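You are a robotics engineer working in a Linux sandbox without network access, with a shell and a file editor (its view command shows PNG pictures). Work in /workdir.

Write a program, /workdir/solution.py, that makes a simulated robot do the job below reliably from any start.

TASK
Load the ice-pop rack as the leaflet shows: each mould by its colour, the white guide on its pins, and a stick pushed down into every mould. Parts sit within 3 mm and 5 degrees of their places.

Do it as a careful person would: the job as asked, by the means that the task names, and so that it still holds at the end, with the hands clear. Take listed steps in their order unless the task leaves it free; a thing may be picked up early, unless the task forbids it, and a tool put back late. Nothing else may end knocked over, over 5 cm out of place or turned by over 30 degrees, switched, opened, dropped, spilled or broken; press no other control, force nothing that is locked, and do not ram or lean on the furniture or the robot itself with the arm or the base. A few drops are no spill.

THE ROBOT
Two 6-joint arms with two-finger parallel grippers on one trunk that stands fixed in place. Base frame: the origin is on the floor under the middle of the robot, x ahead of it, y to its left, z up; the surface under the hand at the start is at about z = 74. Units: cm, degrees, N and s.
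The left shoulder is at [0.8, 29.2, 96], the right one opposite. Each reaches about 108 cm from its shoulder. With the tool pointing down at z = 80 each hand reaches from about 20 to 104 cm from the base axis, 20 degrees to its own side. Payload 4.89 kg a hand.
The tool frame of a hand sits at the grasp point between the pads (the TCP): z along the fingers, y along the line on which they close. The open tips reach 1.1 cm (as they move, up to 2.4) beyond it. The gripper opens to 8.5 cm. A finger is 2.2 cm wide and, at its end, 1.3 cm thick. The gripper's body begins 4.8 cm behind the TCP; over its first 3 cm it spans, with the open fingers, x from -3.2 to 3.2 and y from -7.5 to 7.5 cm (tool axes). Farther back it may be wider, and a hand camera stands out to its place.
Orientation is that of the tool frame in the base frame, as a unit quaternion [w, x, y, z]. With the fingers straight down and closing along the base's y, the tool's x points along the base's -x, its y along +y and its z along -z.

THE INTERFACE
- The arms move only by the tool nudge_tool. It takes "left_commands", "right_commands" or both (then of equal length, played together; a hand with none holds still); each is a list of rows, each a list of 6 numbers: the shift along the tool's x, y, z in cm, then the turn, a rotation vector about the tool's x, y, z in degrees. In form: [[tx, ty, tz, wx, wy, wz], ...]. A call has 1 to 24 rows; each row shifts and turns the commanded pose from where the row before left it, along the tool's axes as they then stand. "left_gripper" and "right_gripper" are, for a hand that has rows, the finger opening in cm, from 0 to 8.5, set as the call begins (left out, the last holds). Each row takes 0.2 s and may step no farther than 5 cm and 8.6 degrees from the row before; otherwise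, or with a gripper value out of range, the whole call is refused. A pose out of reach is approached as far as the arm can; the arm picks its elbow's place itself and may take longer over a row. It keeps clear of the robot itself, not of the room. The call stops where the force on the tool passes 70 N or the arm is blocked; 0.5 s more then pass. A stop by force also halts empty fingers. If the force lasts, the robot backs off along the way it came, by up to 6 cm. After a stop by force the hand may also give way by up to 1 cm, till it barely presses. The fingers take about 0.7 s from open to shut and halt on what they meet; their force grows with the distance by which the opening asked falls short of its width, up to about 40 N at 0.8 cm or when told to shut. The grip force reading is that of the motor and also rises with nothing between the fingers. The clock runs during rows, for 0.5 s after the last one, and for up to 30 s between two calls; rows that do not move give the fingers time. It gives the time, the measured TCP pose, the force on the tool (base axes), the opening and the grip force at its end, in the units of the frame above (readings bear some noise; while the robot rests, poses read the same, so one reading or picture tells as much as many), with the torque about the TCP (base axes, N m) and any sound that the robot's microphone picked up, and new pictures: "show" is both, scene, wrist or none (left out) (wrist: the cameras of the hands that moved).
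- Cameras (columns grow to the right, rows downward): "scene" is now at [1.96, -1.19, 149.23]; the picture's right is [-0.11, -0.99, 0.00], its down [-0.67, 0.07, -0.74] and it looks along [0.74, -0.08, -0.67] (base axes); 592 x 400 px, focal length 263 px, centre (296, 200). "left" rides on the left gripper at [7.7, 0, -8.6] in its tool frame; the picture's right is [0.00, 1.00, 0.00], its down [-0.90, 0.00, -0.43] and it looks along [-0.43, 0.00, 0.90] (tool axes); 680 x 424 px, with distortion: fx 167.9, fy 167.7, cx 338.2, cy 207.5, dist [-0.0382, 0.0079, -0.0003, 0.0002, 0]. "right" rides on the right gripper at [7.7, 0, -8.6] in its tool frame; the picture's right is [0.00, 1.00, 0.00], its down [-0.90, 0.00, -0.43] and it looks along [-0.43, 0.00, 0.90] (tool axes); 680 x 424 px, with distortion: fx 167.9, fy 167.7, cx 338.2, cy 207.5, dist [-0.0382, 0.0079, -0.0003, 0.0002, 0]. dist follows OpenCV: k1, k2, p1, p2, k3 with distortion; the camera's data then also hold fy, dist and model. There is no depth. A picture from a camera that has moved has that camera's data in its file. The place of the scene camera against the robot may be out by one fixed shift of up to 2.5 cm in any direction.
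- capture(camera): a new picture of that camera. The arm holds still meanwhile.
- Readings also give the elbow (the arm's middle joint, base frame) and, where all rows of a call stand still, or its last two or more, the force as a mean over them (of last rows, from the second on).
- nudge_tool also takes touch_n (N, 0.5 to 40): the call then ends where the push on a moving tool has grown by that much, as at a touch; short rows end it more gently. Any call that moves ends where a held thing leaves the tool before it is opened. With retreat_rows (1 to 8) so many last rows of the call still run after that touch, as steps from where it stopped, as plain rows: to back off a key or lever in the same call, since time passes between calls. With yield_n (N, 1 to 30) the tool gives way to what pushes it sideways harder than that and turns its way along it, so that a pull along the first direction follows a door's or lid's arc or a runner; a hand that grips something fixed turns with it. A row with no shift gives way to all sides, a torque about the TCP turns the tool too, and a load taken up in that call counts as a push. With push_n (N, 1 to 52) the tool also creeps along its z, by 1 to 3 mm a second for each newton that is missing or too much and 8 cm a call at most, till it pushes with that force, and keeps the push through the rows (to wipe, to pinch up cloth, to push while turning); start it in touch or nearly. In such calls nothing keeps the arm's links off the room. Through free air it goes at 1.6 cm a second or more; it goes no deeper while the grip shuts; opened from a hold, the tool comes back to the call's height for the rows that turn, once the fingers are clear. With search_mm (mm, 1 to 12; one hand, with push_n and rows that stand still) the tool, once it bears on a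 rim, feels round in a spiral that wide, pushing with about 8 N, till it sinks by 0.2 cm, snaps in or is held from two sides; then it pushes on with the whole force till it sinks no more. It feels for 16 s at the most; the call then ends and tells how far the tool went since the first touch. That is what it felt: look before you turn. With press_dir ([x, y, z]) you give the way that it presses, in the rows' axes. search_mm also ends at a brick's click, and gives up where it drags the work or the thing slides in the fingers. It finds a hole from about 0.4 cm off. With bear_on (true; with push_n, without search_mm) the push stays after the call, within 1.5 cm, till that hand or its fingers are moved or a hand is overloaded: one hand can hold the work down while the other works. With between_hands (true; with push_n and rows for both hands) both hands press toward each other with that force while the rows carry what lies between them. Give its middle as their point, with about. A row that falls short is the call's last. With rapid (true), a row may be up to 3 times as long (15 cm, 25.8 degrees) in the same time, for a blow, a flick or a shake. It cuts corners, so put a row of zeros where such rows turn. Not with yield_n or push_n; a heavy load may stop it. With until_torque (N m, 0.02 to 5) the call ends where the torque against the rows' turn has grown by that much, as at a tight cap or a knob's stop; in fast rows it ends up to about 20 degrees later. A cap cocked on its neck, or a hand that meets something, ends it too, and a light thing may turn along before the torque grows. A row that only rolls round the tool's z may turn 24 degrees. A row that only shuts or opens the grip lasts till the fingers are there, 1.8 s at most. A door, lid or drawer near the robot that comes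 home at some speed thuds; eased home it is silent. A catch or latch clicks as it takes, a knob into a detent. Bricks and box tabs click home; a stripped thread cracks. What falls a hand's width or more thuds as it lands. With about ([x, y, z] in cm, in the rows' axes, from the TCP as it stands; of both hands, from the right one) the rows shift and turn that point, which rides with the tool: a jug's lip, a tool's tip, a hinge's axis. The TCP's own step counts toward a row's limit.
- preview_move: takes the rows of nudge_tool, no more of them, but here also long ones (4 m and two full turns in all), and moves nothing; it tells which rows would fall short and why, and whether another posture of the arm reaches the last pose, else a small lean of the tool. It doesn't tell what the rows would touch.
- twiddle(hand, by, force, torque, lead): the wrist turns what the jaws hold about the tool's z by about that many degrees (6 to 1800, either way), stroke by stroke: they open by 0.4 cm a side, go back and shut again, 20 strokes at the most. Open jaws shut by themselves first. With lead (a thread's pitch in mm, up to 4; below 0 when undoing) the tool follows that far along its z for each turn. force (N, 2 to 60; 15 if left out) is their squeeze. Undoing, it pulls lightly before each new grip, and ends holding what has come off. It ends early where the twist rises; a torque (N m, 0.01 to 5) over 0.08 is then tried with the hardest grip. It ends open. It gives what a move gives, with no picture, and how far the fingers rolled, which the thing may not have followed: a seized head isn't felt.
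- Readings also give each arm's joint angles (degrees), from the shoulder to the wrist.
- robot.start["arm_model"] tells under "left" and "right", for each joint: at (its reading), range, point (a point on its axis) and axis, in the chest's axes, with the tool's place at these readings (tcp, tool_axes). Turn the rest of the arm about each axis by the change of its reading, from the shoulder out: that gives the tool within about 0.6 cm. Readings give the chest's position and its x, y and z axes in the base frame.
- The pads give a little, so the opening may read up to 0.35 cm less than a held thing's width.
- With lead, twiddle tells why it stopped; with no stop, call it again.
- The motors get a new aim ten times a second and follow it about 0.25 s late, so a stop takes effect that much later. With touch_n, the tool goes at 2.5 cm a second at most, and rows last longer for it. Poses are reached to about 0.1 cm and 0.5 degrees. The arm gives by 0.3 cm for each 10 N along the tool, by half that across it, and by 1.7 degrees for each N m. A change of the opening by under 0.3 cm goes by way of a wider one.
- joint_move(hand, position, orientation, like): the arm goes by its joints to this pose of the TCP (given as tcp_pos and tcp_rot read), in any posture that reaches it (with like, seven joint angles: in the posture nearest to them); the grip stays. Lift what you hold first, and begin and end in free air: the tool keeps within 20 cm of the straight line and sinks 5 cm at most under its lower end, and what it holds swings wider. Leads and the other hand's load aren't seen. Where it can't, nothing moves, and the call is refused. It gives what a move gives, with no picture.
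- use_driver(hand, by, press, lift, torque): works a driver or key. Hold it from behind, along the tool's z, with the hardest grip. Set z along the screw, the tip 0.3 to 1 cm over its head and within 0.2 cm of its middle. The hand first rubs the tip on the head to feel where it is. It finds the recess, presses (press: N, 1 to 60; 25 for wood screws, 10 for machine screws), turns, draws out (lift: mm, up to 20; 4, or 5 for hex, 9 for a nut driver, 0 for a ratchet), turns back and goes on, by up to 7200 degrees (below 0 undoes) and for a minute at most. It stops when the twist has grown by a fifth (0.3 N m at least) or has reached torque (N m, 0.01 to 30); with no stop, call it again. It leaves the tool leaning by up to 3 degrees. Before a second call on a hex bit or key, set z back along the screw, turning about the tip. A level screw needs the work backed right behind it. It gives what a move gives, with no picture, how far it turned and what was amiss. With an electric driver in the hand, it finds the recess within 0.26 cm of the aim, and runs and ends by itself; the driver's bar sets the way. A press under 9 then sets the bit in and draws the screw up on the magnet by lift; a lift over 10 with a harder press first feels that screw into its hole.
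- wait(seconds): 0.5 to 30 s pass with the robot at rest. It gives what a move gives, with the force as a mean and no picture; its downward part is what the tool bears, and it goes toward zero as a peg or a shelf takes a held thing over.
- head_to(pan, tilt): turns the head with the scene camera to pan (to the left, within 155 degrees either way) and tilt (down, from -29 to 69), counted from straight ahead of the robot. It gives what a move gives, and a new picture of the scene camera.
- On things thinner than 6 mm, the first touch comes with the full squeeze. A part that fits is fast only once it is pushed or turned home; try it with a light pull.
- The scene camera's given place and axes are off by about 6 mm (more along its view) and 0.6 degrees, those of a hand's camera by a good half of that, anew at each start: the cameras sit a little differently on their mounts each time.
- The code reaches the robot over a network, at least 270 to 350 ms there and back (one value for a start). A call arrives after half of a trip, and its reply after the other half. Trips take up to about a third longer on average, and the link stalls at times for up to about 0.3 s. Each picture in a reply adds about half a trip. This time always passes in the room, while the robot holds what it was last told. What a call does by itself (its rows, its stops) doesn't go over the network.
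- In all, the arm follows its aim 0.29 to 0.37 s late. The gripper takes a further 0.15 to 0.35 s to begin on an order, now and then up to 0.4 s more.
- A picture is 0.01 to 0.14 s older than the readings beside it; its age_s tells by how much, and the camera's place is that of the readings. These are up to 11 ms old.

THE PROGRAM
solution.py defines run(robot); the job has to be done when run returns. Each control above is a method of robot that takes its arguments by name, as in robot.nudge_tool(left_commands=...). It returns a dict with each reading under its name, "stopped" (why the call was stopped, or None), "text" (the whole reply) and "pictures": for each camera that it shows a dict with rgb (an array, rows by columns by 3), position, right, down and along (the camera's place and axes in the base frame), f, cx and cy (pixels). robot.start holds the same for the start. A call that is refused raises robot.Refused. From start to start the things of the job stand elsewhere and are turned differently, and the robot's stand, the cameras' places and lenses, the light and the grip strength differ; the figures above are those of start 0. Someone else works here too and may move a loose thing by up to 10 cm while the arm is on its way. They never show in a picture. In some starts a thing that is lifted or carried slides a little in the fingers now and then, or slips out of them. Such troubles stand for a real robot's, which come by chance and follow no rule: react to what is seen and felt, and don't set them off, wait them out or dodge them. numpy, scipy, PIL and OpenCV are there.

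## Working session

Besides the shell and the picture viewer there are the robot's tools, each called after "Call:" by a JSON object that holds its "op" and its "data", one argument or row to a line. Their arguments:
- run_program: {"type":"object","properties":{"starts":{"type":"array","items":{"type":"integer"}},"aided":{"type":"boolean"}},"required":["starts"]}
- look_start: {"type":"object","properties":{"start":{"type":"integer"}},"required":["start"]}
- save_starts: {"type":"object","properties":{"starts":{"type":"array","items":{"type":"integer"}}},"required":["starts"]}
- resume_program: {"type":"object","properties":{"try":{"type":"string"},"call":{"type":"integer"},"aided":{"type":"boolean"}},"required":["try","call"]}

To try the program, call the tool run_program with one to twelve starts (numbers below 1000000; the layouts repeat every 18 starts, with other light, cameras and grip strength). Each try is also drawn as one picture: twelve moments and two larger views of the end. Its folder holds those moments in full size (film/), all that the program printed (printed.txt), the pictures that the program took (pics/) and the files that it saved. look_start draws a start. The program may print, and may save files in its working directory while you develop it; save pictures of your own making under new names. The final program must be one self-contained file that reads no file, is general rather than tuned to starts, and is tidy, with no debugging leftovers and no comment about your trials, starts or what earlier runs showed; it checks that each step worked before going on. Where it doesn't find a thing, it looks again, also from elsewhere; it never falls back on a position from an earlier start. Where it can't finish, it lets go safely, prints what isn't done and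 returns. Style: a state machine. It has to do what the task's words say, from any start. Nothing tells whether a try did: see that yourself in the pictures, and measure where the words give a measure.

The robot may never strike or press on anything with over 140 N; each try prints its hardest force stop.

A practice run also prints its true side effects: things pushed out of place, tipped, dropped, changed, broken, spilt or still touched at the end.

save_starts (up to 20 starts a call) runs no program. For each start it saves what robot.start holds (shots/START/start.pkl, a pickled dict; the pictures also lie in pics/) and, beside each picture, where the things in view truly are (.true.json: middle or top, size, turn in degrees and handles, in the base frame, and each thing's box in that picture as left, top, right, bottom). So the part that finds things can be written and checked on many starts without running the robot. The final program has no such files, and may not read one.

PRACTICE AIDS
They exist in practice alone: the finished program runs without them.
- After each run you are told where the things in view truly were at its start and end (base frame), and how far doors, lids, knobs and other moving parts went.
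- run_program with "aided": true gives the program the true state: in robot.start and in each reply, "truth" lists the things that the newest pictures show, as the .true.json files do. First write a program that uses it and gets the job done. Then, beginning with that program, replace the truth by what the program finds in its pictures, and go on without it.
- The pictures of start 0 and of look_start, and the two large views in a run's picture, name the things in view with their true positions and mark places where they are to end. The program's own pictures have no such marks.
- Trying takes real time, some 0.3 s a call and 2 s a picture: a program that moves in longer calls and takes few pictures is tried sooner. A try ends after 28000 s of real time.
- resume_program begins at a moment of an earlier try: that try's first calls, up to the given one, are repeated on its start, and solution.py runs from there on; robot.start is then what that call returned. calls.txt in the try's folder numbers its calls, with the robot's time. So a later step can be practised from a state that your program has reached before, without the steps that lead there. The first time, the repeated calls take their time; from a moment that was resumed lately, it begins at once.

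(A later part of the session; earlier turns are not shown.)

```bash
cd /workdir && cat src/30_view.py src/32_edges.py src/34_table.py
```

```text
# ------------------------------------------------------------------------------ pictures

class Camera:
    """A hand camera's lens, and the error of its mount: a shift and a turn in its own axes."""

    def __init__(self, picture):
        self.size = picture["rgb"].shape[1::-1]
        self.focal = np.array([picture["f"], picture.get("fy", picture["f"])])
        self.centre = np.array([picture["cx"], picture["cy"]]) - 0.5
        self.dist = np.array(picture.get("dist", np.zeros(5)), float)
        self.error = np.zeros(6)
        self._blind = {}

    def pixels(self, local):
        depth = np.maximum(local[..., 2], np.hypot(local[..., 0], local[..., 1]) / 3 + 1e-6)
        x, y = local[..., 0] / depth, local[..., 1] / depth
        r, (k1, k2, p1, p2, k3) = x * x + y * y, self.dist
        gain = 1 + r * (k1 + r * (k2 + r * k3))
        bent = np.stack([x * gain + 2 * p1 * x * y + p2 * (r + 2 * x * x),
                         y * gain + 2 * p2 * x * y + p1 * (r + 2 * y * y)], -1)
        return bent * self.focal + self.centre

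    def blind(self, opening, mount):
        """The pixels that the gripper or the picture's border takes."""
        key = round(opening, 1)
        if key not in self._blind:
            mask = np.zeros(self.size[::-1], np.uint8)
            for box in hand_boxes(key, palm=6.1):
                local = mount.inverse()(box.lattice(7))
                local = local[local[:, 2] > np.hypot(local[:, 0], local[:, 1]) / 3]
                if len(local):
                    cv2.fillConvexPoly(mask, cv2.convexHull(self.pixels(local).round().astype(np.int32)), 1)
            mask[[0, -1]] = mask[:, [0, -1]] = 1
            self._blind[key] = cv2.dilate(mask, np.ones((5, 5), np.uint8))
        return self._blind[key]


class View:
    """One picture of a hand camera, with the hand's pose as it was taken."""

    def __init__(self, picture, camera, tool, opening):
        axes = np.array([picture["right"], picture["down"], picture["along"]]).T
        self.nominal = Pose(picture["position"], Rotation.from_matrix(axes).as_matrix())
        self.camera, self.tool = camera, tool
        self.rgb = np.asarray(picture["rgb"], np.uint8)
        self.blind = camera.blind(opening, tool.inverse() @ self.nominal)

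    @property
    def eye(self):
        return self.nominal.varied(self.camera.error)

    def project(self, points):
        return self.camera.pixels(self.eye.inverse()(points))

    def clear(self, pixels):
        return remap(self.blind, pixels, cv2.INTER_NEAREST) == 0

    def colours(self, pixels):
        return remap(self.rgb, pixels, cv2.INTER_CUBIC).astype(np.float32)

    def sees(self, points, boxes=None):
        seen = self.clear(self.project(points))
        return seen if boxes is None else seen & ~boxes.hide(self.eye.p, points)

    def sharpness(self, points):
        """Pixels to the cm at points of a level plane, in the poorer direction."""
        way = points - self.eye.p
        return self.camera.focal[0] * np.abs(way[..., 2]) / (way ** 2).sum(-1)


def remap(image, pixels, mode):
    grid = pixels.astype(np.float32).reshape(-1, pixels.shape[-2], 2)
    values = cv2.remap(image, grid[..., 0], grid[..., 1], mode, borderMode=cv2.BORDER_REPLICATE)
    return values.reshape(pixels.shape[:-1] + image.shape[2:])


class Grid:
    """Cells of a level plane; the first index runs along x, the second along y."""

    def __init__(self, low, high, cell):
        self.low, self.cell = np.array(low, float), cell
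        self.xs, self.ys = (np.arange(a, b, cell) for a, b in zip(low, high))

    def points(self, z):
        x, y = np.meshgrid(self.xs, self.ys, indexing="ij")
        return np.stack([x, y, np.full(x.shape, z)], -1)

    def read(self, values, points):
        index = (points[..., 1::-1] - self.low[::-1]) / self.cell
        return remap(values, index, cv2.INTER_LINEAR)

# ---------------------------------------------------------------------------------- edges

ANY, COLOUR, DARK_INSIDE, BROWN_INSIDE, VIVID_INSIDE, WHITE_INSIDE, WHITE_OUTSIDE, WHITE_LINE, DARK_LINE = range(9)


@dataclass
class Edges:
    """Points on a thing's edges, with the edge's direction, its outward side and its look.

    A point shows while the cosine of its outward side to the eye's bearing is within facing.
    """
    points: np.ndarray
    along: np.ndarray
    outward: np.ndarray
    looks: np.ndarray
    facing: np.ndarray

    def __add__(self, other):
        return Edges(*(np.concatenate(pair) for pair in zip(vars(self).values(), vars(other).values())))

    def at(self, pose):
        return replace(self, points=pose(self.points), along=self.along @ pose.R.T, outward=self.outward @ pose.R.T)

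    def only(self, least, most):
        """These edges as part of an outline, which depends on where it is seen from."""
        return replace(self, facing=np.tile([least, most], (len(self.points), 1)))


def level_edges(points, outward, centres, z, look):
    points = np.array([[x + a, y + b, z] for x, y in centres for a, b in points])
    outward = unit(np.tile(np.c_[outward, np.zeros(len(outward))], (len(centres), 1)))
    return Edges(points, np.cross(outward, UP), outward, np.full(len(points), look), None).only(-2, 2)


def oblong(size, z, look, counts, centres=((0, 0),), span=0.8):
    """The straight sides of rectangles; counts are the points on a long and on a short side."""
    points, outward = [], []
    for axis, side in itertools.product((0, 1), (-1, 1)):
        for t in np.linspace(-span, span, counts[axis]) if counts[axis] > 1 else [0] * counts[axis]:
            points.append(np.roll([t, side], axis) * np.array(size[:2]) / 2)
            outward.append(np.roll([0, side], axis))
    return level_edges(points, outward, centres, z, look)


def oval(size, z, look, count, centres=((0, 0),), power=2):
    """Ellipses or, with a higher power, their squarer kin; the points are evenly spread."""
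    angles, half = np.linspace(0, 2 * np.pi, 400), np.array(size[:2]) / 2
    circle = np.c_[np.cos(angles), np.sin(angles)]
    curve = circle / (np.abs(circle) ** power).sum(1, keepdims=True) ** (1 / power)
    way = np.r_[0, np.linalg.norm(np.diff(curve * half, axis=0), axis=1).cumsum()]
    curve = curve[np.searchsorted(way, np.arange(count) * way[-1] / count)]
    return level_edges(curve * half, np.sign(curve) * np.abs(curve) ** (power - 1) / half, centres, z, look)


def block_outline(size, look):
    """The outline of a block, as seen from above."""
    return (oblong(size, size[2], look, (22, 14), span=0.92).only(-1, -0.02)
            + oblong(size, 0, look, (22, 14), span=0.92).only(0.02, 1))


MOUNT_SPREAD = (0.25, 0.25, 0.45, 0.4, 0.4, 0.4)
LABELS = tuple(itertools.product(COLUMNS, (-LABEL_Y, LABEL_Y)))
TOP = {"rack": 5.97, "mould": 9.5, "guide": 0.6, "holder": 2.5, "tray": 2.5}
BLOCKS = ("holder", "tray")
SOCKET = (1.55, 0.75)
RIM = oval((5.07, 2.27), TOP["mould"], WHITE_LINE, 32, power=4)
RIM_CLOSE_UP = (oval((4.86, 2.06), 9.52, WHITE_OUTSIDE, 48, power=4)
                + oval(SIZE["mould"], 9.1, WHITE_INSIDE, 48, power=4).only(0.5, 1)
                + oblong(SOCKET, 9.33, DARK_INSIDE, (0, 4), span=0.5))
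EDGES = {
    "rack": (oblong((2.42, 5.07), TOP["rack"], ANY, (2, 4), PLACES, 0.6)
             + oblong((4.4, 1.58), TOP["rack"], COLOUR, (4, 1), LABELS, 0.7)
             + oblong(SIZE["rack"], TOP["rack"], ANY, (0, 10), span=0.9)),
    "mould": RIM + oblong(SOCKET, 9.33, DARK_INSIDE, (3, 2), span=0.5),
    "guide": (oblong(SIZE["guide"], TOP["guide"], WHITE_INSIDE, (24, 14), span=0.92)
              + oblong((0, 1.2), 0.35, DARK_INSIDE, (1, 0), PLACES) + oblong((0, 1.2), 0.35, DARK_LINE, (0, 2), PLACES, 0.4)),
    "holder": block_outline(SIZE["holder"], BROWN_INSIDE),
    "tray": block_outline(SIZE["tray"], COLOUR),
}
CLOSE_EDGES = {**EDGES, "mould": RIM_CLOSE_UP}
HELD_EDGES = {**EDGES, "mould": RIM_CLOSE_UP + oval((4.12, 1.7), 0, VIVID_INSIDE, 72, power=4).only(0.5, 1)}


@dataclass
class Sighting:
    """Where a view shows points of a thing's edges, as lines through pixels.

    runs tells along which of the thing's axes each edge runs; sought counts those in view by axis.
    """
    view: View
    points: np.ndarray
    pixels: np.ndarray
    normals: np.ndarray
    runs: np.ndarray
    sought: np.ndarray

    def linearise(self, pose):
        """The misses in pixels, and their slopes by the thing's pose and by the camera's."""
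        relative = self.view.eye.inverse() @ pose
        local = relative(self.points)
        probes = self.view.camera.pixels(local + 0.01 * np.eye(4, 3, -1)[:, None])
        misses = ((probes - self.pixels) * self.normals).sum(2)
        by_local = (misses[1:] - misses[0]).T / 0.01
        by_point = by_local @ relative.R
        return (misses[0], np.c_[by_point, np.radians(np.cross(self.points, by_point))],
                -np.c_[by_local, np.radians(np.cross(local, by_local))])


def edge_responses(profiles):
    """For colour profiles across edges, with four samples to a pixel: how much each look fits."""
    slope = 4 * ndimage.gaussian_filter1d(profiles, 2.5, axis=1, order=1)
    whiteness = profiles[..., 1:].min(2)
    whitening = 6 * ndimage.gaussian_filter1d(whiteness, 2.5, axis=1, order=1)
    strength = np.linalg.norm(slope, axis=2)
    browning = ndimage.gaussian_filter1d(np.log((profiles[..., 0] + 10) / (profiles[..., 1] + 10)), 8, axis=1, order=1)
    return np.stack([
        strength,
        np.linalg.norm(slope - slope.mean(2, keepdims=True), axis=2),
        slope.sum(2) / 1.7,
        np.clip(-200 * browning - 0.3, 0, 1) * (strength + np.maximum((slope / (profiles + 20)) @ (-130, 150, 0), 0)),
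        -500 * ndimage.gaussian_filter1d(np.ptp(profiles, axis=2) / (profiles.max(2) + 30), 2.5, axis=1, order=1),
        -whitening,
        whitening,
        -40 * ndimage.gaussian_filter1d(whiteness, 3.5, axis=1, order=2),
        40 * ndimage.gaussian_filter1d(profiles.mean(2), 4.5, axis=1, order=2),
    ])


def sight(view, edges, pose, reach, boxes=None):
    """Seek each edge that should be in view, up to reach (cm) from where the pose has it."""
    placed = edges.at(pose)
    pixels = view.project(placed.points)
    along = unit(view.project(placed.points + 0.01 * placed.along) - pixels)
    normals = along[:, ::-1] * [-1, 1]
    scale = ((view.project(placed.points + 0.01 * placed.outward) - pixels) * normals).sum(1) / 0.01
    normals *= np.where(scale < 0, -1, 1)[:, None]
    limits = np.clip(reach * np.abs(scale), 1.2, 12)
    offsets = np.arange(-4 * math.ceil(limits.max() + 2), 4 * math.ceil(limits.max() + 2) + 1) / 4
    lines = pixels[:, None] + offsets[:, None] * normals[:, None]
    profiles = sum(view.colours(lines + side * along[:, None]) for side in (-0.8, 0, 0.8)) / 3
    index = np.arange(len(pixels))
    response = edge_responses(profiles)[edges.looks, index]
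    before, here, after = response[:, :-2], response[:, 1:-1], response[:, 2:]
    nearness = np.abs(offsets[1:-1]) / limits[:, None]
    peaks = (here >= before) & (here > after) & (nearness <= 1) & view.clear(lines)[:, 1:-1]
    merit = np.where(peaks, here * (1 - 0.4 * nearness ** 2), 0)
    best = merit.argmax(1)
    a, b, c = before[index, best], here[index, best], after[index, best]
    found = offsets[best + 1] + (a - c) / np.minimum(a - 2 * b + c, -1e-6) / 8
    facing = (unit((pose.inverse()(view.eye.p) - edges.points) * [1, 1, 0]) * edges.outward).sum(1)
    sought = (view.sees(placed.points, boxes) & (np.abs(scale) > 2.0)
              & (facing >= edges.facing[:, 0]) & (facing <= edges.facing[:, 1]))
    good, runs = sought & (merit[index, best] > 5), np.eye(3)[np.abs(edges.along).argmax(1)]
    pixels += found[:, None] * normals
    return Sighting(view, edges.points[good], pixels[good], normals[good], runs[good], runs[sought].sum(0))


@dataclass
class Fit:
    """A pose to be fitted to edges. It may leave its start by about spread, about the pivot."""
    edges: Edges
    start: Pose
    spread: tuple
    boxes: Boxes = None
    pivot: np.ndarray = field(default_factory=lambda: np.zeros(3))
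    change: np.ndarray = field(default_factory=lambda: np.zeros(6))
    sought: int = 0
    support: float = 0.0

    @property
    def pose(self):
        return self.start.varied(self.change, self.pivot)

    def slopes(self, by_pose):
        return np.c_[by_pose[:, :3], by_pose[:, 3:] - np.radians(np.cross(self.pivot, by_pose[:, :3]))]

    def rate(self, sightings):
        """The support is the share of the edges that are found, less where those of one direction fail."""
        sought = sum((s.sought for s in sightings), np.zeros(3))
        found = sum(((np.abs(s.linearise(self.pose)[0]) < 0.9) @ s.runs for s in sightings), np.zeros(3))
        self.sought = int(sought.sum())
        share = found.sum() / max(self.sought, 1)
        self.support = float(min(share, 2 * ((found + 3 * share) / (sought + 3)).min()))


def adjust(fits, views, reach, cameras=(), rounds=5):
    """Fit poses, and the mounts of the given cameras, to the edges that the views show."""
    unknowns = [fit.change for fit in fits] + [camera.error for camera in cameras]
    spread = np.concatenate([fit.spread for fit in fits] + [MOUNT_SPREAD] * len(cameras))
    stiffness = 1 / np.maximum(spread, 1e-4) ** 2
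    for width in np.geomspace(reach, 0.12, rounds):
        sightings = [(k, sight(view, fit.edges, fit.pose, width, fit.boxes))
                     for k, fit in enumerate(fits) for view in views]
        for _ in range(3):
            matrix, pull = np.diag(stiffness), stiffness * np.concatenate(unknowns)
            for k, sighting in sightings:
                misses, by_pose, by_camera = sighting.linearise(fits[k].pose)
                slopes, index = fits[k].slopes(by_pose), 6 * k + np.arange(6)
                if sighting.view.camera in cameras:
                    slopes = np.c_[slopes, by_camera]
                    index = np.r_[index, 6 * (len(fits) + cameras.index(sighting.view.camera)) + np.arange(6)]
                weighted = slopes.T * 2 / (1 + (misses / (0.25 + 2 * width)) ** 2)
                matrix[np.ix_(index, index)] += weighted @ slopes
                pull[index] += weighted @ misses
            for unknown, step in zip(unknowns, np.linalg.solve(matrix, pull).reshape(-1, 6)):
                unknown -= step
    for k, fit in enumerate(fits):
        fit.rate([sighting for index, sighting in sightings if index == k])


# ------------------------------------------------------------------------- finding things

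def hsv(colours):
    """Hue in degrees from -180 to 180, saturation and value."""
    values = cv2.cvtColor(np.float32(colours).reshape(-1, 1, 3) / 255, cv2.COLOR_RGB2HSV).reshape(colours.shape)
    return wrap(values[..., 0]), values[..., 1], values[..., 2]


def tint(kind, image):
    """A measure that is greater by 1 or more inside the top of such a thing than round it."""
    if kind == "mould":
        return -np.log(image.sum(2) + 40) / 0.35
    hue, saturation, value = hsv(image)
    if kind == "holder":
        return 1.0 * ((hue > 6) & (hue < 28) & (saturation > 0.45) & (value < 0.75))
    if kind == "tray":
        return 1.0 * ((hue < -120) & (saturation > 0.25))
    return 2.5 * ((saturation < 0.25) & (value > 0.4))


def edge_field(image):
    """The image's edges as doubled directions, of length 1 at the most."""
    slope = (cv2.Sobel(image, -1, 0, 1) + 1j * cv2.Sobel(image, -1, 1, 0)) / 8
    return ndimage.gaussian_filter((slope ** 2).sum(2) / ((np.abs(slope) ** 2).sum(2) + 6.0 ** 2), 0.7)


def stencil(grid, points, values):
    """The transform of values that are spread at points round the origin, for correlating."""
    image = np.zeros((len(grid.xs), len(grid.ys)), np.complex64)
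    np.add.at(image, tuple(np.round(points[:, :2] / grid.cell).astype(int).T), values)
    return np.conj(fft.fft2(image)) / len(points)


def scan(kind, views, grid, foot):
    """How well the top of that kind of thing fits the views, for each yaw and cell."""
    points, size = grid.points(foot + TOP[kind]), np.array(SIZE[kind][:2])
    layers = []
    for view in views:
        pixels = view.project(points)
        image, clear = cv2.GaussianBlur(view.colours(pixels), (0, 0), 0.7), view.clear(pixels)
        seen = cv2.blur(clear.astype(np.float32), (round(size[1] / grid.cell),) * 2)
        layers.append((fft.fft2(np.complex64(edge_field(image) * clear)), fft.fft2(np.float32(tint(kind, image))),
                       np.float32(np.minimum(view.sharpness(points), 7)) * seen ** 2))
    if kind == "mould":
        edges, yaws = RIM, np.arange(0, 180, 15)
        rings = [oval(ring, 0, ANY, 24) for ring in ((0.9, 0.2), (3.4, 1.6))]
    else:
        edges, yaws = EDGES[kind], np.arange(0, 180, 6 if kind in BLOCKS else 3)
        rings = [oblong(ring, 0, ANY, (30, 20)) for ring in (size - 1.5, size + 4)]
    slack = np.ones((2 * round(0.5 / grid.cell) + 1,) * 2, np.uint8)
    scores = np.zeros((len(yaws),) + points.shape[:2], np.float32)
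    for k, yaw in enumerate(yaws):
        placed, inner, outer = (e.at(upright(0, 0, 0, yaw)) for e in [edges] + rings)
        outline = stencil(grid, placed.points, (placed.outward @ [1, 1j, 0]) ** 2)
        contrast = stencil(grid, inner.points, 1) - stencil(grid, outer.points, 1)
        for lines, tints, weight in layers:
            score = np.clip(fft.ifft2(tints * contrast).real, 0, 1)
            if kind not in BLOCKS:
                score *= np.maximum(fft.ifft2(lines * outline).real, 0)
            scores[k] += weight * (0.8 * cv2.dilate(score, slack) + 0.2 * score)
    return yaws, scores / (sum(layer[2] for layer in layers) + 2)


def candidates(kind, views, middle, radius, foot, count):
    """The likeliest poses of that kind of thing near a point, with their scores, best first."""
    cell = 0.2 if kind == "mould" else 1 / 3
    half = [cell * fft.next_fast_len(round(2 * (r + SIZE[kind][0] / 2) / cell)) / 2 for r in radius]
    grid = Grid(np.subtract(middle[:2], half), np.add(middle[:2], half) - cell / 2, cell)
    yaws, scores = scan(kind, views, grid, foot)
    best = scores.max(0) * (np.abs(grid.xs - middle[0]) <= radius[0])[:, None] * (np.abs(grid.ys - middle[1]) <= radius[1])
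    found = []
    while len(found) < count and best.max() > 0.1:
        i, j = np.unravel_index(best.argmax(), best.shape)
        found.append((float(best[i, j]), upright(grid.xs[i], grid.ys[j], foot, yaws[scores[:, i, j].argmax()])))
        best[np.hypot(grid.xs[:, None] - grid.xs[i], grid.ys - grid.ys[j]) < 2.4] = 0
    return found

# ----------------------------------------------------------------------------- the table

def wood_mask(colours, chosen):
    """Which of the chosen colours are the table's wood."""
    hue, saturation, value = hsv(colours)
    wood = (chosen & (hue > 26) & (hue < np.where(value > 0.97, 62, 50)) & (saturation > 0.25) & (saturation < 0.7)
            & (value > np.where(saturation > 0.42, 0.25, 0.5)))
    return wood & (saturation > 0.7 * np.median(saturation[wood])) if wood.any() else wood


class Table:
    """A map of the table's top: its edges, the wall at its right and the things of other jobs."""

    def __init__(self, views, things):
        self.grid = grid = Grid((36, -90), (130, 64), 0.5)
        points = grid.points(TABLE_Z)
        known = Boxes([Box(b.pose, b.half + 0.5) for thing in things for b in thing.boxes()])
        pictured, seen, wood = np.zeros((3,) + points.shape[:2], int)
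        for view in views:
            pixels = view.project(points)
            clear = view.clear(pixels) & (view.sharpness(points) > 1.0)
            pictured += clear
            clear[clear] = ~known.hide(view.eye.p, points[clear])
            seen += clear
            wood += wood_mask(view.colours(pixels), clear)
        bare = wood > seen / 3
        top = np.zeros(bare.shape, np.uint8)
        wide = np.argwhere(ndimage.binary_opening(bare, np.ones((7, 7))))
        cv2.fillConvexPoly(top, cv2.convexHull(np.int32(wide[:, ::-1])), 1)
        rows = top.sum(1) > top.sum(1).max() / 2
        self.wall = np.median(grid.ys[top[rows].argmax(1)]) - 1.2
        strange = ~bare & (top.cumsum(0) > 3) & (grid.ys > self.wall + 4) & ((seen > 0) | (pictured == 0))
        strange = ndimage.binary_opening(strange, np.ones((4, 4)))
        strange[-1] = True
        self._from_strangers = np.float32(ndimage.distance_transform_edt(~strange) * grid.cell)
        self._from_edges = np.float32(ndimage.distance_transform_edt(top) * grid.cell)

    def from_strangers(self, points):
        return self.grid.read(self._from_strangers, points)

    def from_edges(self, points):
        return self.grid.read(self._from_edges, points)
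```

```bash
cd /workdir && cat src/35_sticks.py src/36_world.py
```

```text
# -------------------------------------------------------------------------------- sticks

def tip_offset(view, pose, pad_axis):
    """How far the tip of a held stick shows from where its pose has it, across the line of sight.

    The tip has to stand against the bare white of the guide. None where it doesn't show.
    """
    width, step = np.abs(pad_axis) @ SIZE["stick"], 0.04
    radius = (sum(SIZE["stick"][:2]) - width) / 2
    sight_line = unit(pose(radius * UP) - view.eye.p)
    side = pose.R @ pad_axis
    side = unit(side - sight_line * (side @ sight_line))
    up = np.cross(sight_line, side)
    up *= np.sign(up @ pose.R[:, 2])
    ups, sides = np.arange(-2.0, 2.4, step), np.arange(-1.6, 1.6 + step / 2, step)
    pixels = view.project(pose(radius * UP) + (ups[:, None, None] - radius) * up + sides[:, None] * side)
    darkness = -np.log(view.colours(pixels)[..., 2] + 20)
    band, flank = max(3, round(width / step)), round((width / 2 + 0.25) / step)
    middle, beside = (ndimage.uniform_filter1d(darkness, size, axis=1) for size in (band, 4))
    ridge = middle - np.maximum(np.roll(beside, flank, 1), np.roll(beside, -flank, 1))
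    total = np.cumsum(ridge * view.clear(pixels), 0)
    body, first, before, beyond = ((np.roll(total, -n, 0) - total) / n for n in (22, 8, -8, -12))
    score = (np.minimum(body, body - beyond) + (first - before) / 2) * (np.abs(ups) < 1.45)[:, None] * (np.abs(sides) < 0.5)
    i, j = np.unravel_index(score.argmax(), score.shape)
    return (ups[i] + step / 2) * up + sides[j] * side if score[i, j] > 0.15 else None

# ----------------------------------------------------------------------------- the world

WORK_MIDDLE, WORK_RADIUS = (82.0, -10.0), (34.0, 56.0)
SURE = 0.6                # the share of a thing's edges that has to be found
LEAST_SOUGHT = 16         # a view with fewer edge points of a thing tells nothing of it


def mean_hue(views, points, boxes):
    """The hue at some points; washed-out pictures count for little."""
    total = np.zeros(3)
    for view in views:
        colours = view.colours(view.project(points))
        chroma = colours - colours.min(1, keepdims=True)
        weight = view.sees(points, boxes) * view.sharpness(points) * np.where(colours.max(1) < 250, 1, 0.05)
        total += (weight * hsv(colours)[1] ** 2) @ chroma
    return float(hsv(255 * unit(total)[None])[0][0])


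class World:
    """Where the things are, kept up to date from pictures."""

    def __init__(self):
        self.rack, self.guide, self.holder, self.tray = (Thing(k) for k in ("rack", "guide", "holder", "tray"))
        self.moulds = []
        self.sticks = [Thing("stick", upright(x, y, HOLDER_FLOOR, 90), self.holder) for x, y in HOLDER_PLACES]
        self.table = None
        self.missing = {}
        self.columns, self.hues = {}, {}

    def things(self, without=()):
        return [thing for thing in [self.rack, self.guide, self.holder, self.tray] + self.moulds + self.sticks
                if thing.root.local is not None and thing not in without]

    def boxes(self, without=(), extra=()):
        return Boxes([box for thing in self.things(without) for box in thing.boxes()] + list(extra))

    def fit_of(self, thing, pose, slack, extra=(), rise=0.0, models=EDGES):
        """A fit of a thing that stands on the table or in the tray."""
        edges = models["guide"].at(self.guide.local) if thing is self.guide.carrier else models[thing.kind]
        riders = [other for other in [self.guide] + self.moulds + self.sticks if other.carrier is thing]
        extra = list(extra) + [box for rider in riders for box in rider.boxes(pose @ rider.local)]
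        return Fit(edges, pose, (slack, slack, rise, 0, 0, 10 * slack), self.boxes([thing] + riders, extra))

    def confirm(self, thing, pose, views, extra=()):
        """The pose refined and the share of its edges that the views show, each view by itself."""
        fits = [self.fit_of(thing, pose, 2.0, extra, rise=0.4) for _ in views]
        for fit, view in zip(fits, views):
            adjust([fit], [view], 2.0 if thing.kind in BLOCKS else 0.8)
        fits = [fit for fit in fits if fit.sought >= LEAST_SOUGHT]
        if not fits:
            return pose, 0.0
        best = max(fits, key=lambda fit: fit.support ** 2 * fit.sought)
        found = best.pose.raised(pose.p[2] - best.pose.p[2])
        return found, np.average([fit.support for fit in fits], weights=[fit.sought ** 2 for fit in fits])

    def find(self, thing, views, middle=WORK_MIDDLE, radius=WORK_RADIUS, extra=()):
        """Look for a thing round a point; True where it was found."""
        others = [other.pose.p for other in self.things([thing]) if other.kind == thing.kind]
        foot = TABLE_Z + (TRAY_FLOOR / 2 if thing.kind == "mould" else 0)
        poses = [pose for _, pose in candidates(thing.kind, views, middle, radius, foot, 3 + len(others))
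                 if all(math.dist(pose.p, p) > 2 for p in others)]
        for pose, support in sorted((self.confirm(thing, pose, views, extra) for pose in poses), key=lambda f: -f[1]):
            if support > SURE and self._has_flavour(thing, pose, views):
                last = self.missing.get(thing, pose)
                thing.put(min(both_ways(pose), key=lambda way: abs(wrap(way.yaw - last.yaw))))
                return True
        return False

    def _has_flavour(self, thing, pose, views):
        if not thing.flavour:
            return True
        hue = self._hue_of(thing, pose, views)
        return min(self.hues, key=lambda flavour: abs(self.hues[flavour] - hue)) == thing.flavour

    def _hue_of(self, mould, pose, views):
        return mean_hue(views, pose(oval((3.6, 1.5), TOP["mould"], ANY, 16).points), self.boxes([mould]))

    def find_missing(self, views):
        """Look all over for what hasn't been found yet; True where nothing is missing."""
        for thing in (self.rack, self.guide, self.holder):
            if thing.pose is None:
                self.find(thing, views)
        if len(self.moulds) < len(PLACES):
            for _, pose in candidates("mould", views, WORK_MIDDLE, WORK_RADIUS, TABLE_Z + TRAY_FLOOR / 2, 14):
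                if len(self.moulds) < len(PLACES) and all(np.linalg.norm(pose.p - m.pose.p) > 2 for m in self.moulds):
                    pose, support = self.confirm(Thing("mould"), pose, views)
                    self.moulds += [Thing("mould", pose)] if support > SURE else []
        if self.tray.pose is None:
            self.find(self.tray, views)
        return len(self.moulds) == len(PLACES) and all(t.pose is not None for t in (self.rack, self.guide, self.holder))

    def calibrate(self, views, cameras):
        """Fit the cameras' mounts and all things together; forget what that doesn't bear out."""
        things = [thing for thing in self.things() if thing.carrier is None]
        for reach in (1.0, 0.7):
            fits = [self.fit_of(t, t.pose, 1.0, rise=0.3 * (t.kind == "mould")) for t in things]
            adjust(fits, views, reach, cameras)
            for thing, fit in zip(things, fits):
                thing.put(fit.pose)
        for thing, fit in zip(things, fits):
            thing.put(fit.pose if fit.support > 0.45 else None)
        self.moulds = [mould for mould in self.moulds if mould.pose is not None]

    def read_colours(self, views):
        """Tell the moulds' and the labels' flavours by the order of their hues."""
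        hues = {mould: self._hue_of(mould, mould.pose, views) for mould in self.moulds}
        for rank, mould in enumerate(sorted(hues, key=hues.get)):
            mould.flavour = FLAVOURS_BY_HUE[rank // len(ROWS)]
        self.hues = {f: np.mean([hues[m] for m in hues if m.flavour == f]) for f in FLAVOURS_BY_HUE}
        labels = {x: self.rack.pose(oblong((3.6, 1.1), TOP["rack"], ANY, (6, 2), [(x, -LABEL_Y), (x, LABEL_Y)]).points)
                  for x in COLUMNS}
        boxes = self.boxes([self.rack])
        self.columns = dict(zip(FLAVOURS_BY_HUE, sorted(COLUMNS, key=lambda x: mean_hue(views, labels[x], boxes))))

    def forget(self, thing):
        self.missing[thing] = thing.pose or self.missing[thing]
        thing.put(None)

    def track(self, thing, view, least=0.5):
        """Refit a thing, or what carries it; None where the view can't tell, else whether it is there."""
        thing = thing.root
        if thing.kind not in EDGES:
            return None
        fit = self.fit_of(thing, thing.pose, 0.5, models=CLOSE_EDGES)
        adjust([fit], [view], 0.6)
        if fit.sought < max(LEAST_SOUGHT, len(fit.edges.points) / 4):
            return None
        there = fit.support > least and self._has_flavour(thing, fit.pose, [view])
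        if there:
            thing.put(fit.pose)
        return there

    def track_held(self, thing, view, grasp):
        """Refit a mould or the guide between the pads, where it may slide and swing."""
        across = np.abs(grasp.tool.R[:, 1]) > 0.7
        spread, pivot = np.r_[np.where(across, 0.1, 0.5), np.where(across, 4.0, 0.7)], grasp.grip * UP

        def best(pose, shifts, turns):
            fits = [Fit(HELD_EDGES[thing.kind], pose.varied(np.r_[shift, angles], pivot), spread, pivot=pivot)
                    for shift in shifts for angles in turns]
            for each in fits:
                adjust([each], [view], 0.3, rounds=3)
            return max(fits, key=lambda each: each.support * each.sought ** 0.3)

        still = [np.zeros(3)]
        slides = [a * np.cross(across, UP) - b * UP for a in np.linspace(-0.8, 0.8, 5) for b in np.linspace(-0.8, 2.4, 9)]
        swings = [a * across for a in range(-21, 22, 3)] + [a * UP for a in range(-8, 9, 2)]
        fit = other = best(thing.pose, still, still)
        for shifts, turns in ((slides, still), (still, swings), (slides, still)):
            if other.support < 0.88:
                other = best(thing.pose if other.support < 0.4 else other.pose, shifts, turns)
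                fit = other if other.support > fit.support + 0.06 else fit
        if fit.support > 0.55:
            thing.put(fit.pose, thing.carrier)
        return fit.support > 0.55

    def track_tip(self, stick, view, grasp):
        """Refit a stick between the pads by its tip: a shift across the pads, a swing along them."""
        pose, across = stick.pose, np.abs(grasp.tool.R[:, 1]).round()
        offset = tip_offset(view, pose, across)
        if offset is not None:
            offset, sight_line = pose.R.T @ offset, pose.inverse()(view.eye.p)
            shift = offset - sight_line * offset[2] / sight_line[2]
            swing = np.degrees(np.cross(shift * (1 - across), UP)) / grasp.grip
            stick.put(pose.varied(np.r_[shift * across, swing], grasp.grip * UP), stick.carrier)
        return offset is not None

    def stands(self, thing, view):
        """Whether a thing that was just put down is upright in its place; None where the view can't tell."""
        if thing.kind == "stick":
            return None
        fit = Fit(CLOSE_EDGES[thing.kind], thing.pose, (0.5, 0.5, 0.5, 2, 2, 3), self.boxes([thing]))
        adjust([fit], [view], 0.6)
        if fit.sought < LEAST_SOUGHT:
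            return None
        return bool(fit.support > 0.5 and (np.abs(fit.change[:3]) < (0.7, 0.7, 1.2)).all())

    # ---- the job

    def seats(self, thing, carrier):
        """The free places for a thing in the rack or the holder, the farthest first."""
        if thing is self.guide:
            return [Thing("place", upright(0, 0, GUIDE_SEAT, 0), carrier)]
        height, kin = (MOULD_SEAT, self.moulds) if thing.kind == "mould" else (STICK_SEAT, self.sticks)
        places, height = (HOLDER_PLACES, HOLDER_FLOOR) if carrier is self.holder else (PLACES, height)
        taken = [other.local.p for other in kin if other.carrier is carrier]
        seats = [Thing("place", upright(x, y, height, 90), carrier) for x, y in places
                 if all(np.linalg.norm(p[:2] - (x, y)) > 2 for p in taken)
                 and (thing.kind == "stick" or x == self.columns[thing.flavour])]
        return sorted(seats, key=lambda seat: (-seat.local.p[1] * carrier.pose.R[0, 1], seat.pose.p[1]))

    def steps_left(self):
        """The leaflet's steps, each with the things that aren't in the rack yet."""
        steps = [[m for m in self.moulds if m.flavour in step] for step in LEAFLET_STEPS] + [[self.guide], self.sticks]
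        steps = [[thing for thing in step if thing.carrier is not self.rack] for step in steps]
        return [step for step in steps if step]
```

```bash
cd /workdir && cat src/40_plan.py src/50_rig.py
```

```text
# ------------------------------------------------------------------------------ planning

LOOK_HEIGHT = 19.0        # the least of an empty hand that looks round
STRANGER_HEIGHT = 19.0    # assumed for whatever stands on the table and is not of this job
RELAY_COST = 4.0          # of setting a thing down on the way, to take it anew
BLAME_COST = 2.5          # of a grasp like one that has failed on the same thing
BARE_X = 6.3              # where the guide is bare, between its handle and its outer slots


@dataclass
class Hold:
    """A family of grasps: one for each hand, side, tilt and twist."""
    grip: float           # the point between the pads, above the thing's foot
    back: float           # the tool's origin behind that point
    cost: float = 0.0
    tilts: tuple = tuple(range(-55, 56, 5))
    twists: tuple = (0,)


@dataclass
class Handling:
    """How a kind of thing is held and carried."""
    holds: tuple
    play: float           # the open fingers' room
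    sideways: float       # the cost of closing along the longer side
    look: float           # the hand's height over its grip for the last look
    carry: float          # the foot's height above the table
    hover: float          # the foot's height over its entry for the last look
    touch: float          # N
    weight: float         # N


FAR_TILTS = tuple(side * tilt for side in (-1, 1) for tilt in np.arange(30, 51, 2.5))
HANDLING = {
    "mould": Handling((Hold(9.1, 0.5),), play=1.3, sideways=4, look=6.0, carry=13.4, hover=1.2, touch=4.0, weight=1.0),
    "guide": Handling((Hold(2.4, 1.1, twists=(0, -8, 8, -16, 16)), Hold(2.6, 1.6, 1.5, FAR_TILTS, range(-24, 25, 8))),
                      play=2.0, sideways=-3, look=7.0, carry=13.4, hover=1.2, touch=5.0, weight=2.0),
    "stick": Handling((Hold(10.4, 1.6),), play=1.3, sideways=5, look=5.5, carry=16.8, hover=2.2, touch=3.0, weight=0.0),
}
ENTRIES = {("mould", "rack"): SIZE["rack"][2], ("guide", "rack"): PIN_TOP,
           ("stick", "rack"): GUIDE_SEAT + SIZE["guide"][2], ("stick", "holder"): SIZE["holder"][2]}


@dataclass
class Grasp:
    """A hold on a thing: tool is the tool's pose in the thing's frame, carry its height on the way."""
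    hand: str
    tool: Pose
    grip: float
    width: float
    opening: float
    carry: float
    cost: float

    def on(self, pose):
        return pose @ self.tool

    def way(self, pose):
        """The way in and out: along a thing that may stand in a hole, else upward between the pads."""
        way, across = pose.R[:, 2] if pose.lean < STANDING else UP, self.on(pose).R[:, 1]
        return unit(way - across * (way @ across))

    def over(self, pose):
        tool, way = self.on(pose), self.way(pose)
        return tool.shifted(way * max(self.carry - tool.p[2], 2) / max(way[2], 0.5))

    def resembles(self, other):
        return self.hand == other.hand and np.linalg.norm(rotvec_of(self.tool.R.T @ other.tool.R)) < 12


@dataclass
class Transfer:
    """A thing's way to a place in the rack, in the holder or on the table."""
    thing: Thing
    grasp: Grasp
    goal: Thing
    cost: float
    tries: int = 0

    def tool_for(self, height, offset=(0, 0)):
        """The tool's pose that has the held thing upright over its goal, its foot at that height."""
        return self.goal.pose @ Pose((*offset, height - self.seat)) @ self.thing.local.inverse()

    @property
    def seat(self):
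        """The height of the thing's foot above the table once it is there."""
        return self.goal.pose.p[2] - TABLE_Z

    @property
    def entry(self):
        """The height at which the foot meets something if it is off its aim."""
        return ENTRIES[self.thing.kind, self.goal.carrier.kind] if self.goal.carrier else self.seat


@functools.cache
def grasps_of(kind):
    """Every way to hold a thing with the pads on two of its sides."""
    size, how, grasps = HANDLE if kind == "guide" else SIZE[kind], HANDLING[kind], []
    for hold in how.holds:
        for hand, yaw, tilt, twist in itertools.product(HANDS, (0, 90, 180, 270), hold.tilts, hold.twists):
            lengthwise = yaw % 180 != 0
            width, axes = size[0] if lengthwise else size[1], tool_axes(yaw + twist, tilt)
            cost = hold.cost + (tilt / 20) ** 2 + 0.03 * abs(tilt) + 0.04 * max(0, -tilt) + abs(twist) / 6
            cost += lengthwise * how.sideways - min(how.sideways, 0)
            tool = Pose(hold.grip * UP - hold.back * axes[:, 2], axes)
            if lengthwise or not twist:
                grasps.append(Grasp(hand, tool, hold.grip, width, width + how.play, TABLE_Z + how.carry + tool.p[2], cost))
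    return grasps


class Space:
    """The room as the arms have to know it."""

    def __init__(self, arms, table, boxes):
        self.arms, self.table, self.boxes = arms, table, boxes

    def gaps(self, balls):
        """The least distances of the balls from known things, the wall and strange things."""
        centres, radii = balls[:, :3], balls[:, 3]
        heights = centres[:, 2] - radii - TABLE_Z
        low = heights < STRANGER_HEIGHT + 3
        known = wall = strange = np.inf
        if low.any():
            known = min((self.boxes.distance(centres[low]) - radii[low]).min(), heights.min())
        if self.table:
            wall = (centres[:, 1] - radii).min() - self.table.wall
        if self.table and low.any():
            beside = self.table.from_strangers(centres[low]) - radii[low]
            strange = np.maximum(beside, heights[low] - STRANGER_HEIGHT).min()
        return known, wall, strange

    def check(self, hand, pose, opening, least=0.1):
        """The cost of a hand's pose and its joint angles; the cost is infinite where it can't be."""
        solution = self.arms[hand].solve(pose)
        if solution is None:
            return np.inf, None
        angles, links = solution
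        balls = hand_balls(opening)
        known, wall, strange = self.gaps(np.c_[pose(balls[:, :3]), balls[:, 3]])
        arm_known, arm_wall, arm_strange = self.gaps(links)
        known, wall, strange = min(known, arm_known - 0.3), min(wall, arm_wall), min(strange, arm_strange)
        if known < least or wall < 0.5:
            return np.inf, angles
        cost = 3 * max(0, 0.7 - known) + 2 * max(0, 2.0 - wall) + 2 * max(0, 1.5 - strange)
        return cost + max(0, 26 - angles[2]) / 5 + max(0, abs(angles[5]) - 150) / 20, angles

    def visit_cost(self, grasp, pose):
        """The cost of coming down with that grasp to a thing at that pose."""
        tool, over = grasp.on(pose), grasp.over(pose)
        if self.arms[grasp.hand].solve(over) is None:
            return np.inf
        cost, low = self.check(grasp.hand, tool, grasp.opening)
        if not np.isfinite(cost):
            return cost
        cost = max(cost, self.check(grasp.hand, tool, grasp.width)[0])
        extra, high = self.check(grasp.hand, over, grasp.opening)
        return np.inf if abs(high[5] - low[5]) > 90 else cost + extra / 2

    def picks(self, kind, pose, limit=np.inf, blamed=()):
        """The grasps that can take a thing from its pose, with their costs, the cheapest first."""
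        picks = [(g.cost + self.visit_cost(g, pose) + BLAME_COST * sum(map(g.resembles, blamed)), g)
                 for g in grasps_of(kind) if g.cost < limit]
        return sorted((pick for pick in picks if pick[0] < limit), key=lambda pick: pick[0])

    def best_transfer(self, thing, picks, goals, limit=np.inf):
        """The cheapest of the picks that can also set the thing down at a goal, best the first."""
        best = None
        for (cost, grasp), (rank, goal) in itertools.product(picks, enumerate(goals)):
            for local in both_ways(goal.local) if cost + 1.5 * rank < limit else ():
                place = replace(goal, local=local)
                total = cost + 1.5 * rank + abs(grasp.on(place.pose).yaw) / 180 + self.visit_cost(grasp, place.pose)
                if total < limit:
                    best, limit = Transfer(thing, grasp, place, total), total
        return best

    def free_spots(self, kind, count):
        """Places on the bare table with room for a thing, well apart, the handiest first."""
        points = Grid((50, -60), (106, 40), 2.0).points(TABLE_Z).reshape(-1, 3)
        spots, yaw = [], 0 if kind == "mould" else 90
        outline = oblong(SIZE[kind], 1, ANY, (9, 5), span=1).at(upright(0, 0, 0, yaw)).points
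        for point in points[np.argsort(np.linalg.norm(points[:, :2] - (75, -10), axis=1))]:
            rim = np.vstack([outline + point, point + UP])
            if (len(spots) < count and all(np.linalg.norm(point - spot.pose.p) > 5 for spot in spots)
                    and self.table.from_edges(rim).min() > 2.5 and self.table.from_strangers(rim).min() > 3
                    and self.boxes.distance(rim).min() > 2.0):
                spots.append(Thing("place", upright(*point, yaw)))
        return spots

    def best_relay(self, thing, picks, stops, later, goals, limit=np.inf):
        """The first leg of the cheapest way over one of the stops; later is the space of the second."""
        best = None
        for stop in stops:
            first = self.best_transfer(thing, picks, [stop], limit - RELAY_COST)
            left = limit - RELAY_COST - first.cost if first else 0
            second = later.best_transfer(thing, later.picks(thing.kind, stop.pose, left), goals, left)
            if second:
                limit = first.cost + second.cost + RELAY_COST
                best = replace(first, cost=limit)
        return best

    def vantage(self, target, hands=HANDS, yaw=0, distance=22):
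        """The hand and pose from which a hand camera sees the target best, or None."""
        best, lowest = None, np.inf
        for hand, swing, tilt, slant, extra in itertools.product(
                hands, (0, -20, 20, -40, 40), (0, 15, 30, 45), (5, -10, 22), (0, 6, 14)):
            cost = abs(swing) / 15 + tilt / 15 + abs(slant - 5) / 15 + extra / 4
            axes = tool_axes(yaw + swing, tilt)
            pose = Pose(target - axes @ (CAMERA_AT + (distance + extra) * turn([0, -slant, 0])[:, 2]), axes)
            if cost < lowest and pose.p[2] > TABLE_Z + LOOK_HEIGHT:
                cost += self.check(hand, pose, FULL_OPENING, least=1.5)[0]
                if cost < lowest:
                    best, lowest = (hand, pose), cost
        return best

    def route(self, hand, start, end, balls):
        """Poses that lead the hand, with its balls, from start to end through free air, or None."""
        base = self.arms[hand].base
        routes = [[start, end]]
        for inward, lift in ((0, 4), (8, 0), (0, 8), (8, 5), (18, 3), (28, 8)):
            shift = [lift * UP + inward * unit((base - p.p) * [1, 1, 0]) for p in (start, end)]
            away = np.array([0, inward / 2 if hand == "right" else 0, 0])
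            routes.append([start, start.shifted(shift[0] + away), end.shifted(shift[1] + away), end])
        best, lowest = None, np.inf
        for rank, corners in enumerate(routes):
            for rounds in (0, -1, 1):
                poses = []
                for k, (a, b) in enumerate(zip(corners, corners[1:])):
                    poses += glide(a, b, rounds=rounds if k == len(corners) // 2 - 1 else 0)
                cost = rank + self._route_cost(hand, [start] + poses, balls)
                if cost < lowest:
                    best, lowest = poses, cost
                if np.isfinite(cost):
                    break
            if lowest <= rank + 1:
                break
        return best

    def _route_cost(self, hand, poses, balls):
        poses = poses[:1] + [p for a, b in zip(poses, poses[1:]) for p in (between(a, b, 0.5), b)]
        solutions = [self.arms[hand].solve(p, least_bend=9) for p in poses]
        if any(s is None for s in solutions[1:]):
            return np.inf
        if np.abs(np.diff([s[0][5] for s in solutions if s is not None])).max(initial=0) > 90:
            return np.inf
        gaps = np.array([self.gaps(np.vstack([np.c_[p(balls[:, :3]), balls[:, 3]], s[1]]))
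                         for p, s in zip(poses, solutions) if s is not None])
        allowed = np.minimum(np.minimum(gaps[0], gaps[-1]) - 0.2, (0.9, 1.5, 1.5))
        short = np.maximum(allowed - gaps.min(0), 0)
        return np.inf if short[:2].any() else 3 * short[2]


def between(start, end, share, rounds=0):
    """A pose on the way. The turn is split into one about the vertical and the rest, so that
    an upright load stays upright."""
    swing = wrap(end.yaw - start.yaw) + 360 * rounds
    rest = rotvec_of((turn_z(swing) @ start.R).T @ end.R)
    return Pose(start.p + share * (end.p - start.p), turn_z(share * swing) @ start.R @ turn(share * rest))


def glide(start, end, step=4.6, rounds=0):
    """Poses, one for each row, from start to end with a soft start and stop."""
    angle = 100 * np.linalg.norm(rotvec_of(start.R.T @ between(start, end, 0.01, rounds).R))
    work = max(np.linalg.norm(end.p - start.p) / step, angle / 7.4)
    weights = np.ones(math.ceil(work + 1) if work > 0.5 else 1)
    weights[[0, -1]] = 0.5
    return [between(start, end, share, rounds) for share in np.cumsum(weights) / weights.sum()]


class Planner:
    """Chooses what to move next, and how."""

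    def __init__(self, world, arms):
        self.world, self.arms = world, arms
        self.blamed = collections.defaultdict(list)

    def space(self, without=(), extra=()):
        return Space(self.arms, self.world.table, self.world.boxes(without, extra))

    def blame(self, transfer):
        self.blamed[transfer.thing].append(transfer.grasp)

    def stops(self, thing):
        """Where a thing can be set down on its way."""
        if thing.kind == "stick":
            return self.world.seats(thing, self.world.holder)
        return self.space([thing]).free_spots(thing.kind, 24)

    def next_transfer(self, things):
        """The best way on for one of the things, or None."""
        best, rack = None, self.world.rack
        for thing in things:
            space, limit = self.space([thing]), best.cost if best else np.inf
            picks = space.picks(thing.kind, thing.pose, limit, self.blamed[thing])
            best = space.best_transfer(thing, picks, self.world.seats(thing, rack), limit) or best
            if best and best.cost < 1:
                break
        for thing in things:
            if best is None or (best.cost > RELAY_COST + 2 and thing.kind != "stick"):
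                space, limit = self.space([thing]), best.cost if best else np.inf
                picks = space.picks(thing.kind, thing.pose, limit, self.blamed[thing])
                best = space.best_relay(thing, picks, self.stops(thing), space, self.world.seats(thing, rack), limit) or best
        return best

    def early_transfer(self):
        """Where the loaded rack would bar the arm from the guide, a move of it to a better spot."""
        world, guide = self.world, self.world.guide
        loaded = [block(world.rack.pose @ upright(x, y, MOULD_SEAT, 90), SIZE["mould"]) for x, y in PLACES]
        later, now = self.space([guide] + world.moulds, loaded), self.space([guide])
        if later.picks("guide", guide.pose):
            return None
        picks = now.picks("guide", guide.pose, blamed=self.blamed[guide])
        return now.best_relay(guide, picks, self.stops(guide), later, world.seats(guide, world.rack))

    def way_back(self, transfer):
        """A way to set down a thing that is held, or None."""
        thing = transfer.thing
        return self.space([thing]).best_transfer(thing, [(0, transfer.grasp)], self.stops(thing))

    def lookout(self, transfer):
        """Where a thing is carried to: over its goal or, a stick, to where it has bare white behind its tip."""
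        thing, grasp, rack = transfer.thing, transfer.grasp, self.world.rack
        tool = transfer.tool_for(HANDLING[thing.kind].carry)
        if thing.kind != "stick" or transfer.goal.carrier is not rack:
            return tool
        eye, tip, space = tool(CAMERA_AT), tool(thing.local.p), self.space([thing])
        behind = eye + (tip - eye) * (eye[2] - TABLE_Z - transfer.entry) / (eye[2] - tip[2])
        poses = [tool.shifted(rack.pose((x, 0, transfer.entry)) - behind) for x in (-BARE_X, BARE_X)]
        return min(poses, key=lambda pose: space.check(grasp.hand, pose, grasp.width)[0] + math.dist(pose.p, tool.p) / 5)

# ----------------------------------------------------------------------------- the robot

ROWS_PER_CALL = 24


class Rig:
    """The robot, moved through poses of its tools in the base frame."""

    def __init__(self, robot):
        self.robot, self.reading = robot, robot.start
        self.aim = {hand: self.pose(hand) for hand in HANDS}

    def pose(self, hand):
        w, x, y, z = self.reading[f"{hand}_tcp_rot"]
        return Pose(self.reading[f"{hand}_tcp_pos"], Rotation.from_quat([x, y, z, w]).as_matrix())

    def opening(self, hand):
        return self.reading[f"{hand}_opening"]

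    def force(self, hand):
        return np.array(self.reading.get(f"{hand}_mean force") or self.reading[f"{hand}_contact_force"])

    @property
    def touched(self):
        """Whether the last move ended at a touch that it was told to stop at."""
        return "row's line" in (self.reading["stopped"] or "")

    def follow(self, hand, poses, rest=0, opening=None, touch=None, look=False):
        """Play a row for each pose and then rest; True where the hand got to the last pose."""
        start = self.aim[hand]
        aims = [start] + poses + (poses[-1:] or [start]) * rest
        steps = [a.inverse() @ b for a, b in zip(aims, aims[1:])]
        rows = [[round(float(v), 5) for v in (*s.p, *rotvec_of(s.R))] for s in steps]
        options = {f"{hand}_gripper": opening, "touch_n": touch}
        options = {name: float(value) for name, value in options.items() if value is not None}
        while rows:
            batch, rows = rows[:ROWS_PER_CALL], rows[ROWS_PER_CALL:]
            show = "wrist" if look and not rows else "none"
            self.reading = self.robot.nudge_tool(**{f"{hand}_commands": batch}, show=show, **options)
            options.pop(f"{hand}_gripper", None)
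            if self.reading["stopped"]:
                break
        return self._track_aim(hand, start, aims[-1], 0.7 * look)

    def _track_aim(self, hand, start, end, trust):
        """Keep the aim equal to the robot's commanded pose, which no reading gives."""
        now, stopped = self.pose(hand), self.reading["stopped"]
        slip = rotvec_of(end.R.T @ now.R)
        if self.touched:
            way = unit(end.p - start.p)
            self.aim[hand] = start.shifted(way * ((now.p - start.p) @ way))
        elif stopped or np.linalg.norm(now.p - end.p) > 2.0 or np.linalg.norm(slip) > 5.0:
            self.aim[hand] = now
        else:
            self.aim[hand] = Pose(end.p + trust * (now.p - end.p), end.R @ turn(trust * slip))
            return True
        return False

    def move(self, hand, pose, step=4.6, **options):
        return self.follow(hand, glide(self.aim[hand], pose, step), **options)

    def sink(self, hand, depths, touch, up=UP):
        """Go straight down, to one of the depths with each row; True where nothing was touched."""
        return self.follow(hand, [self.aim[hand].shifted(-depth * up) for depth in depths], rest=1, touch=touch)

    def rise(self, hand, height, up=UP, **options):
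        """Go straight up, gently at first, till the tool is at that height."""
        start = self.aim[hand]
        length = max(0, height - start.p[2]) / max(up[2], 0.5)
        poses = [start.shifted(by * up) for by in (0.2, 0.6, 1.4) if by < length] or [start]
        return self.follow(hand, poses + glide(poses[-1], start.shifted(length * up), step=3.0), **options)

    def grips(self, hand, width):
        """Whether the shut fingers stand as far apart as a thing of that width keeps them."""
        if self.reading["stopped"] and not self.touched:
            self.follow(hand, [], rest=4)
        return 0.4 * width < self.opening(hand) < width + 0.6

    def set_fingers(self, hand, opening):
        self.follow(hand, [], rest=4, opening=opening)

    def picture(self, hand):
        """The picture that the last move brought, else a new one."""
        if hand not in (self.reading.get("pictures") or {}):
            self.follow(hand, [], rest=2, look=True)
        return self.reading["pictures"][hand]
```

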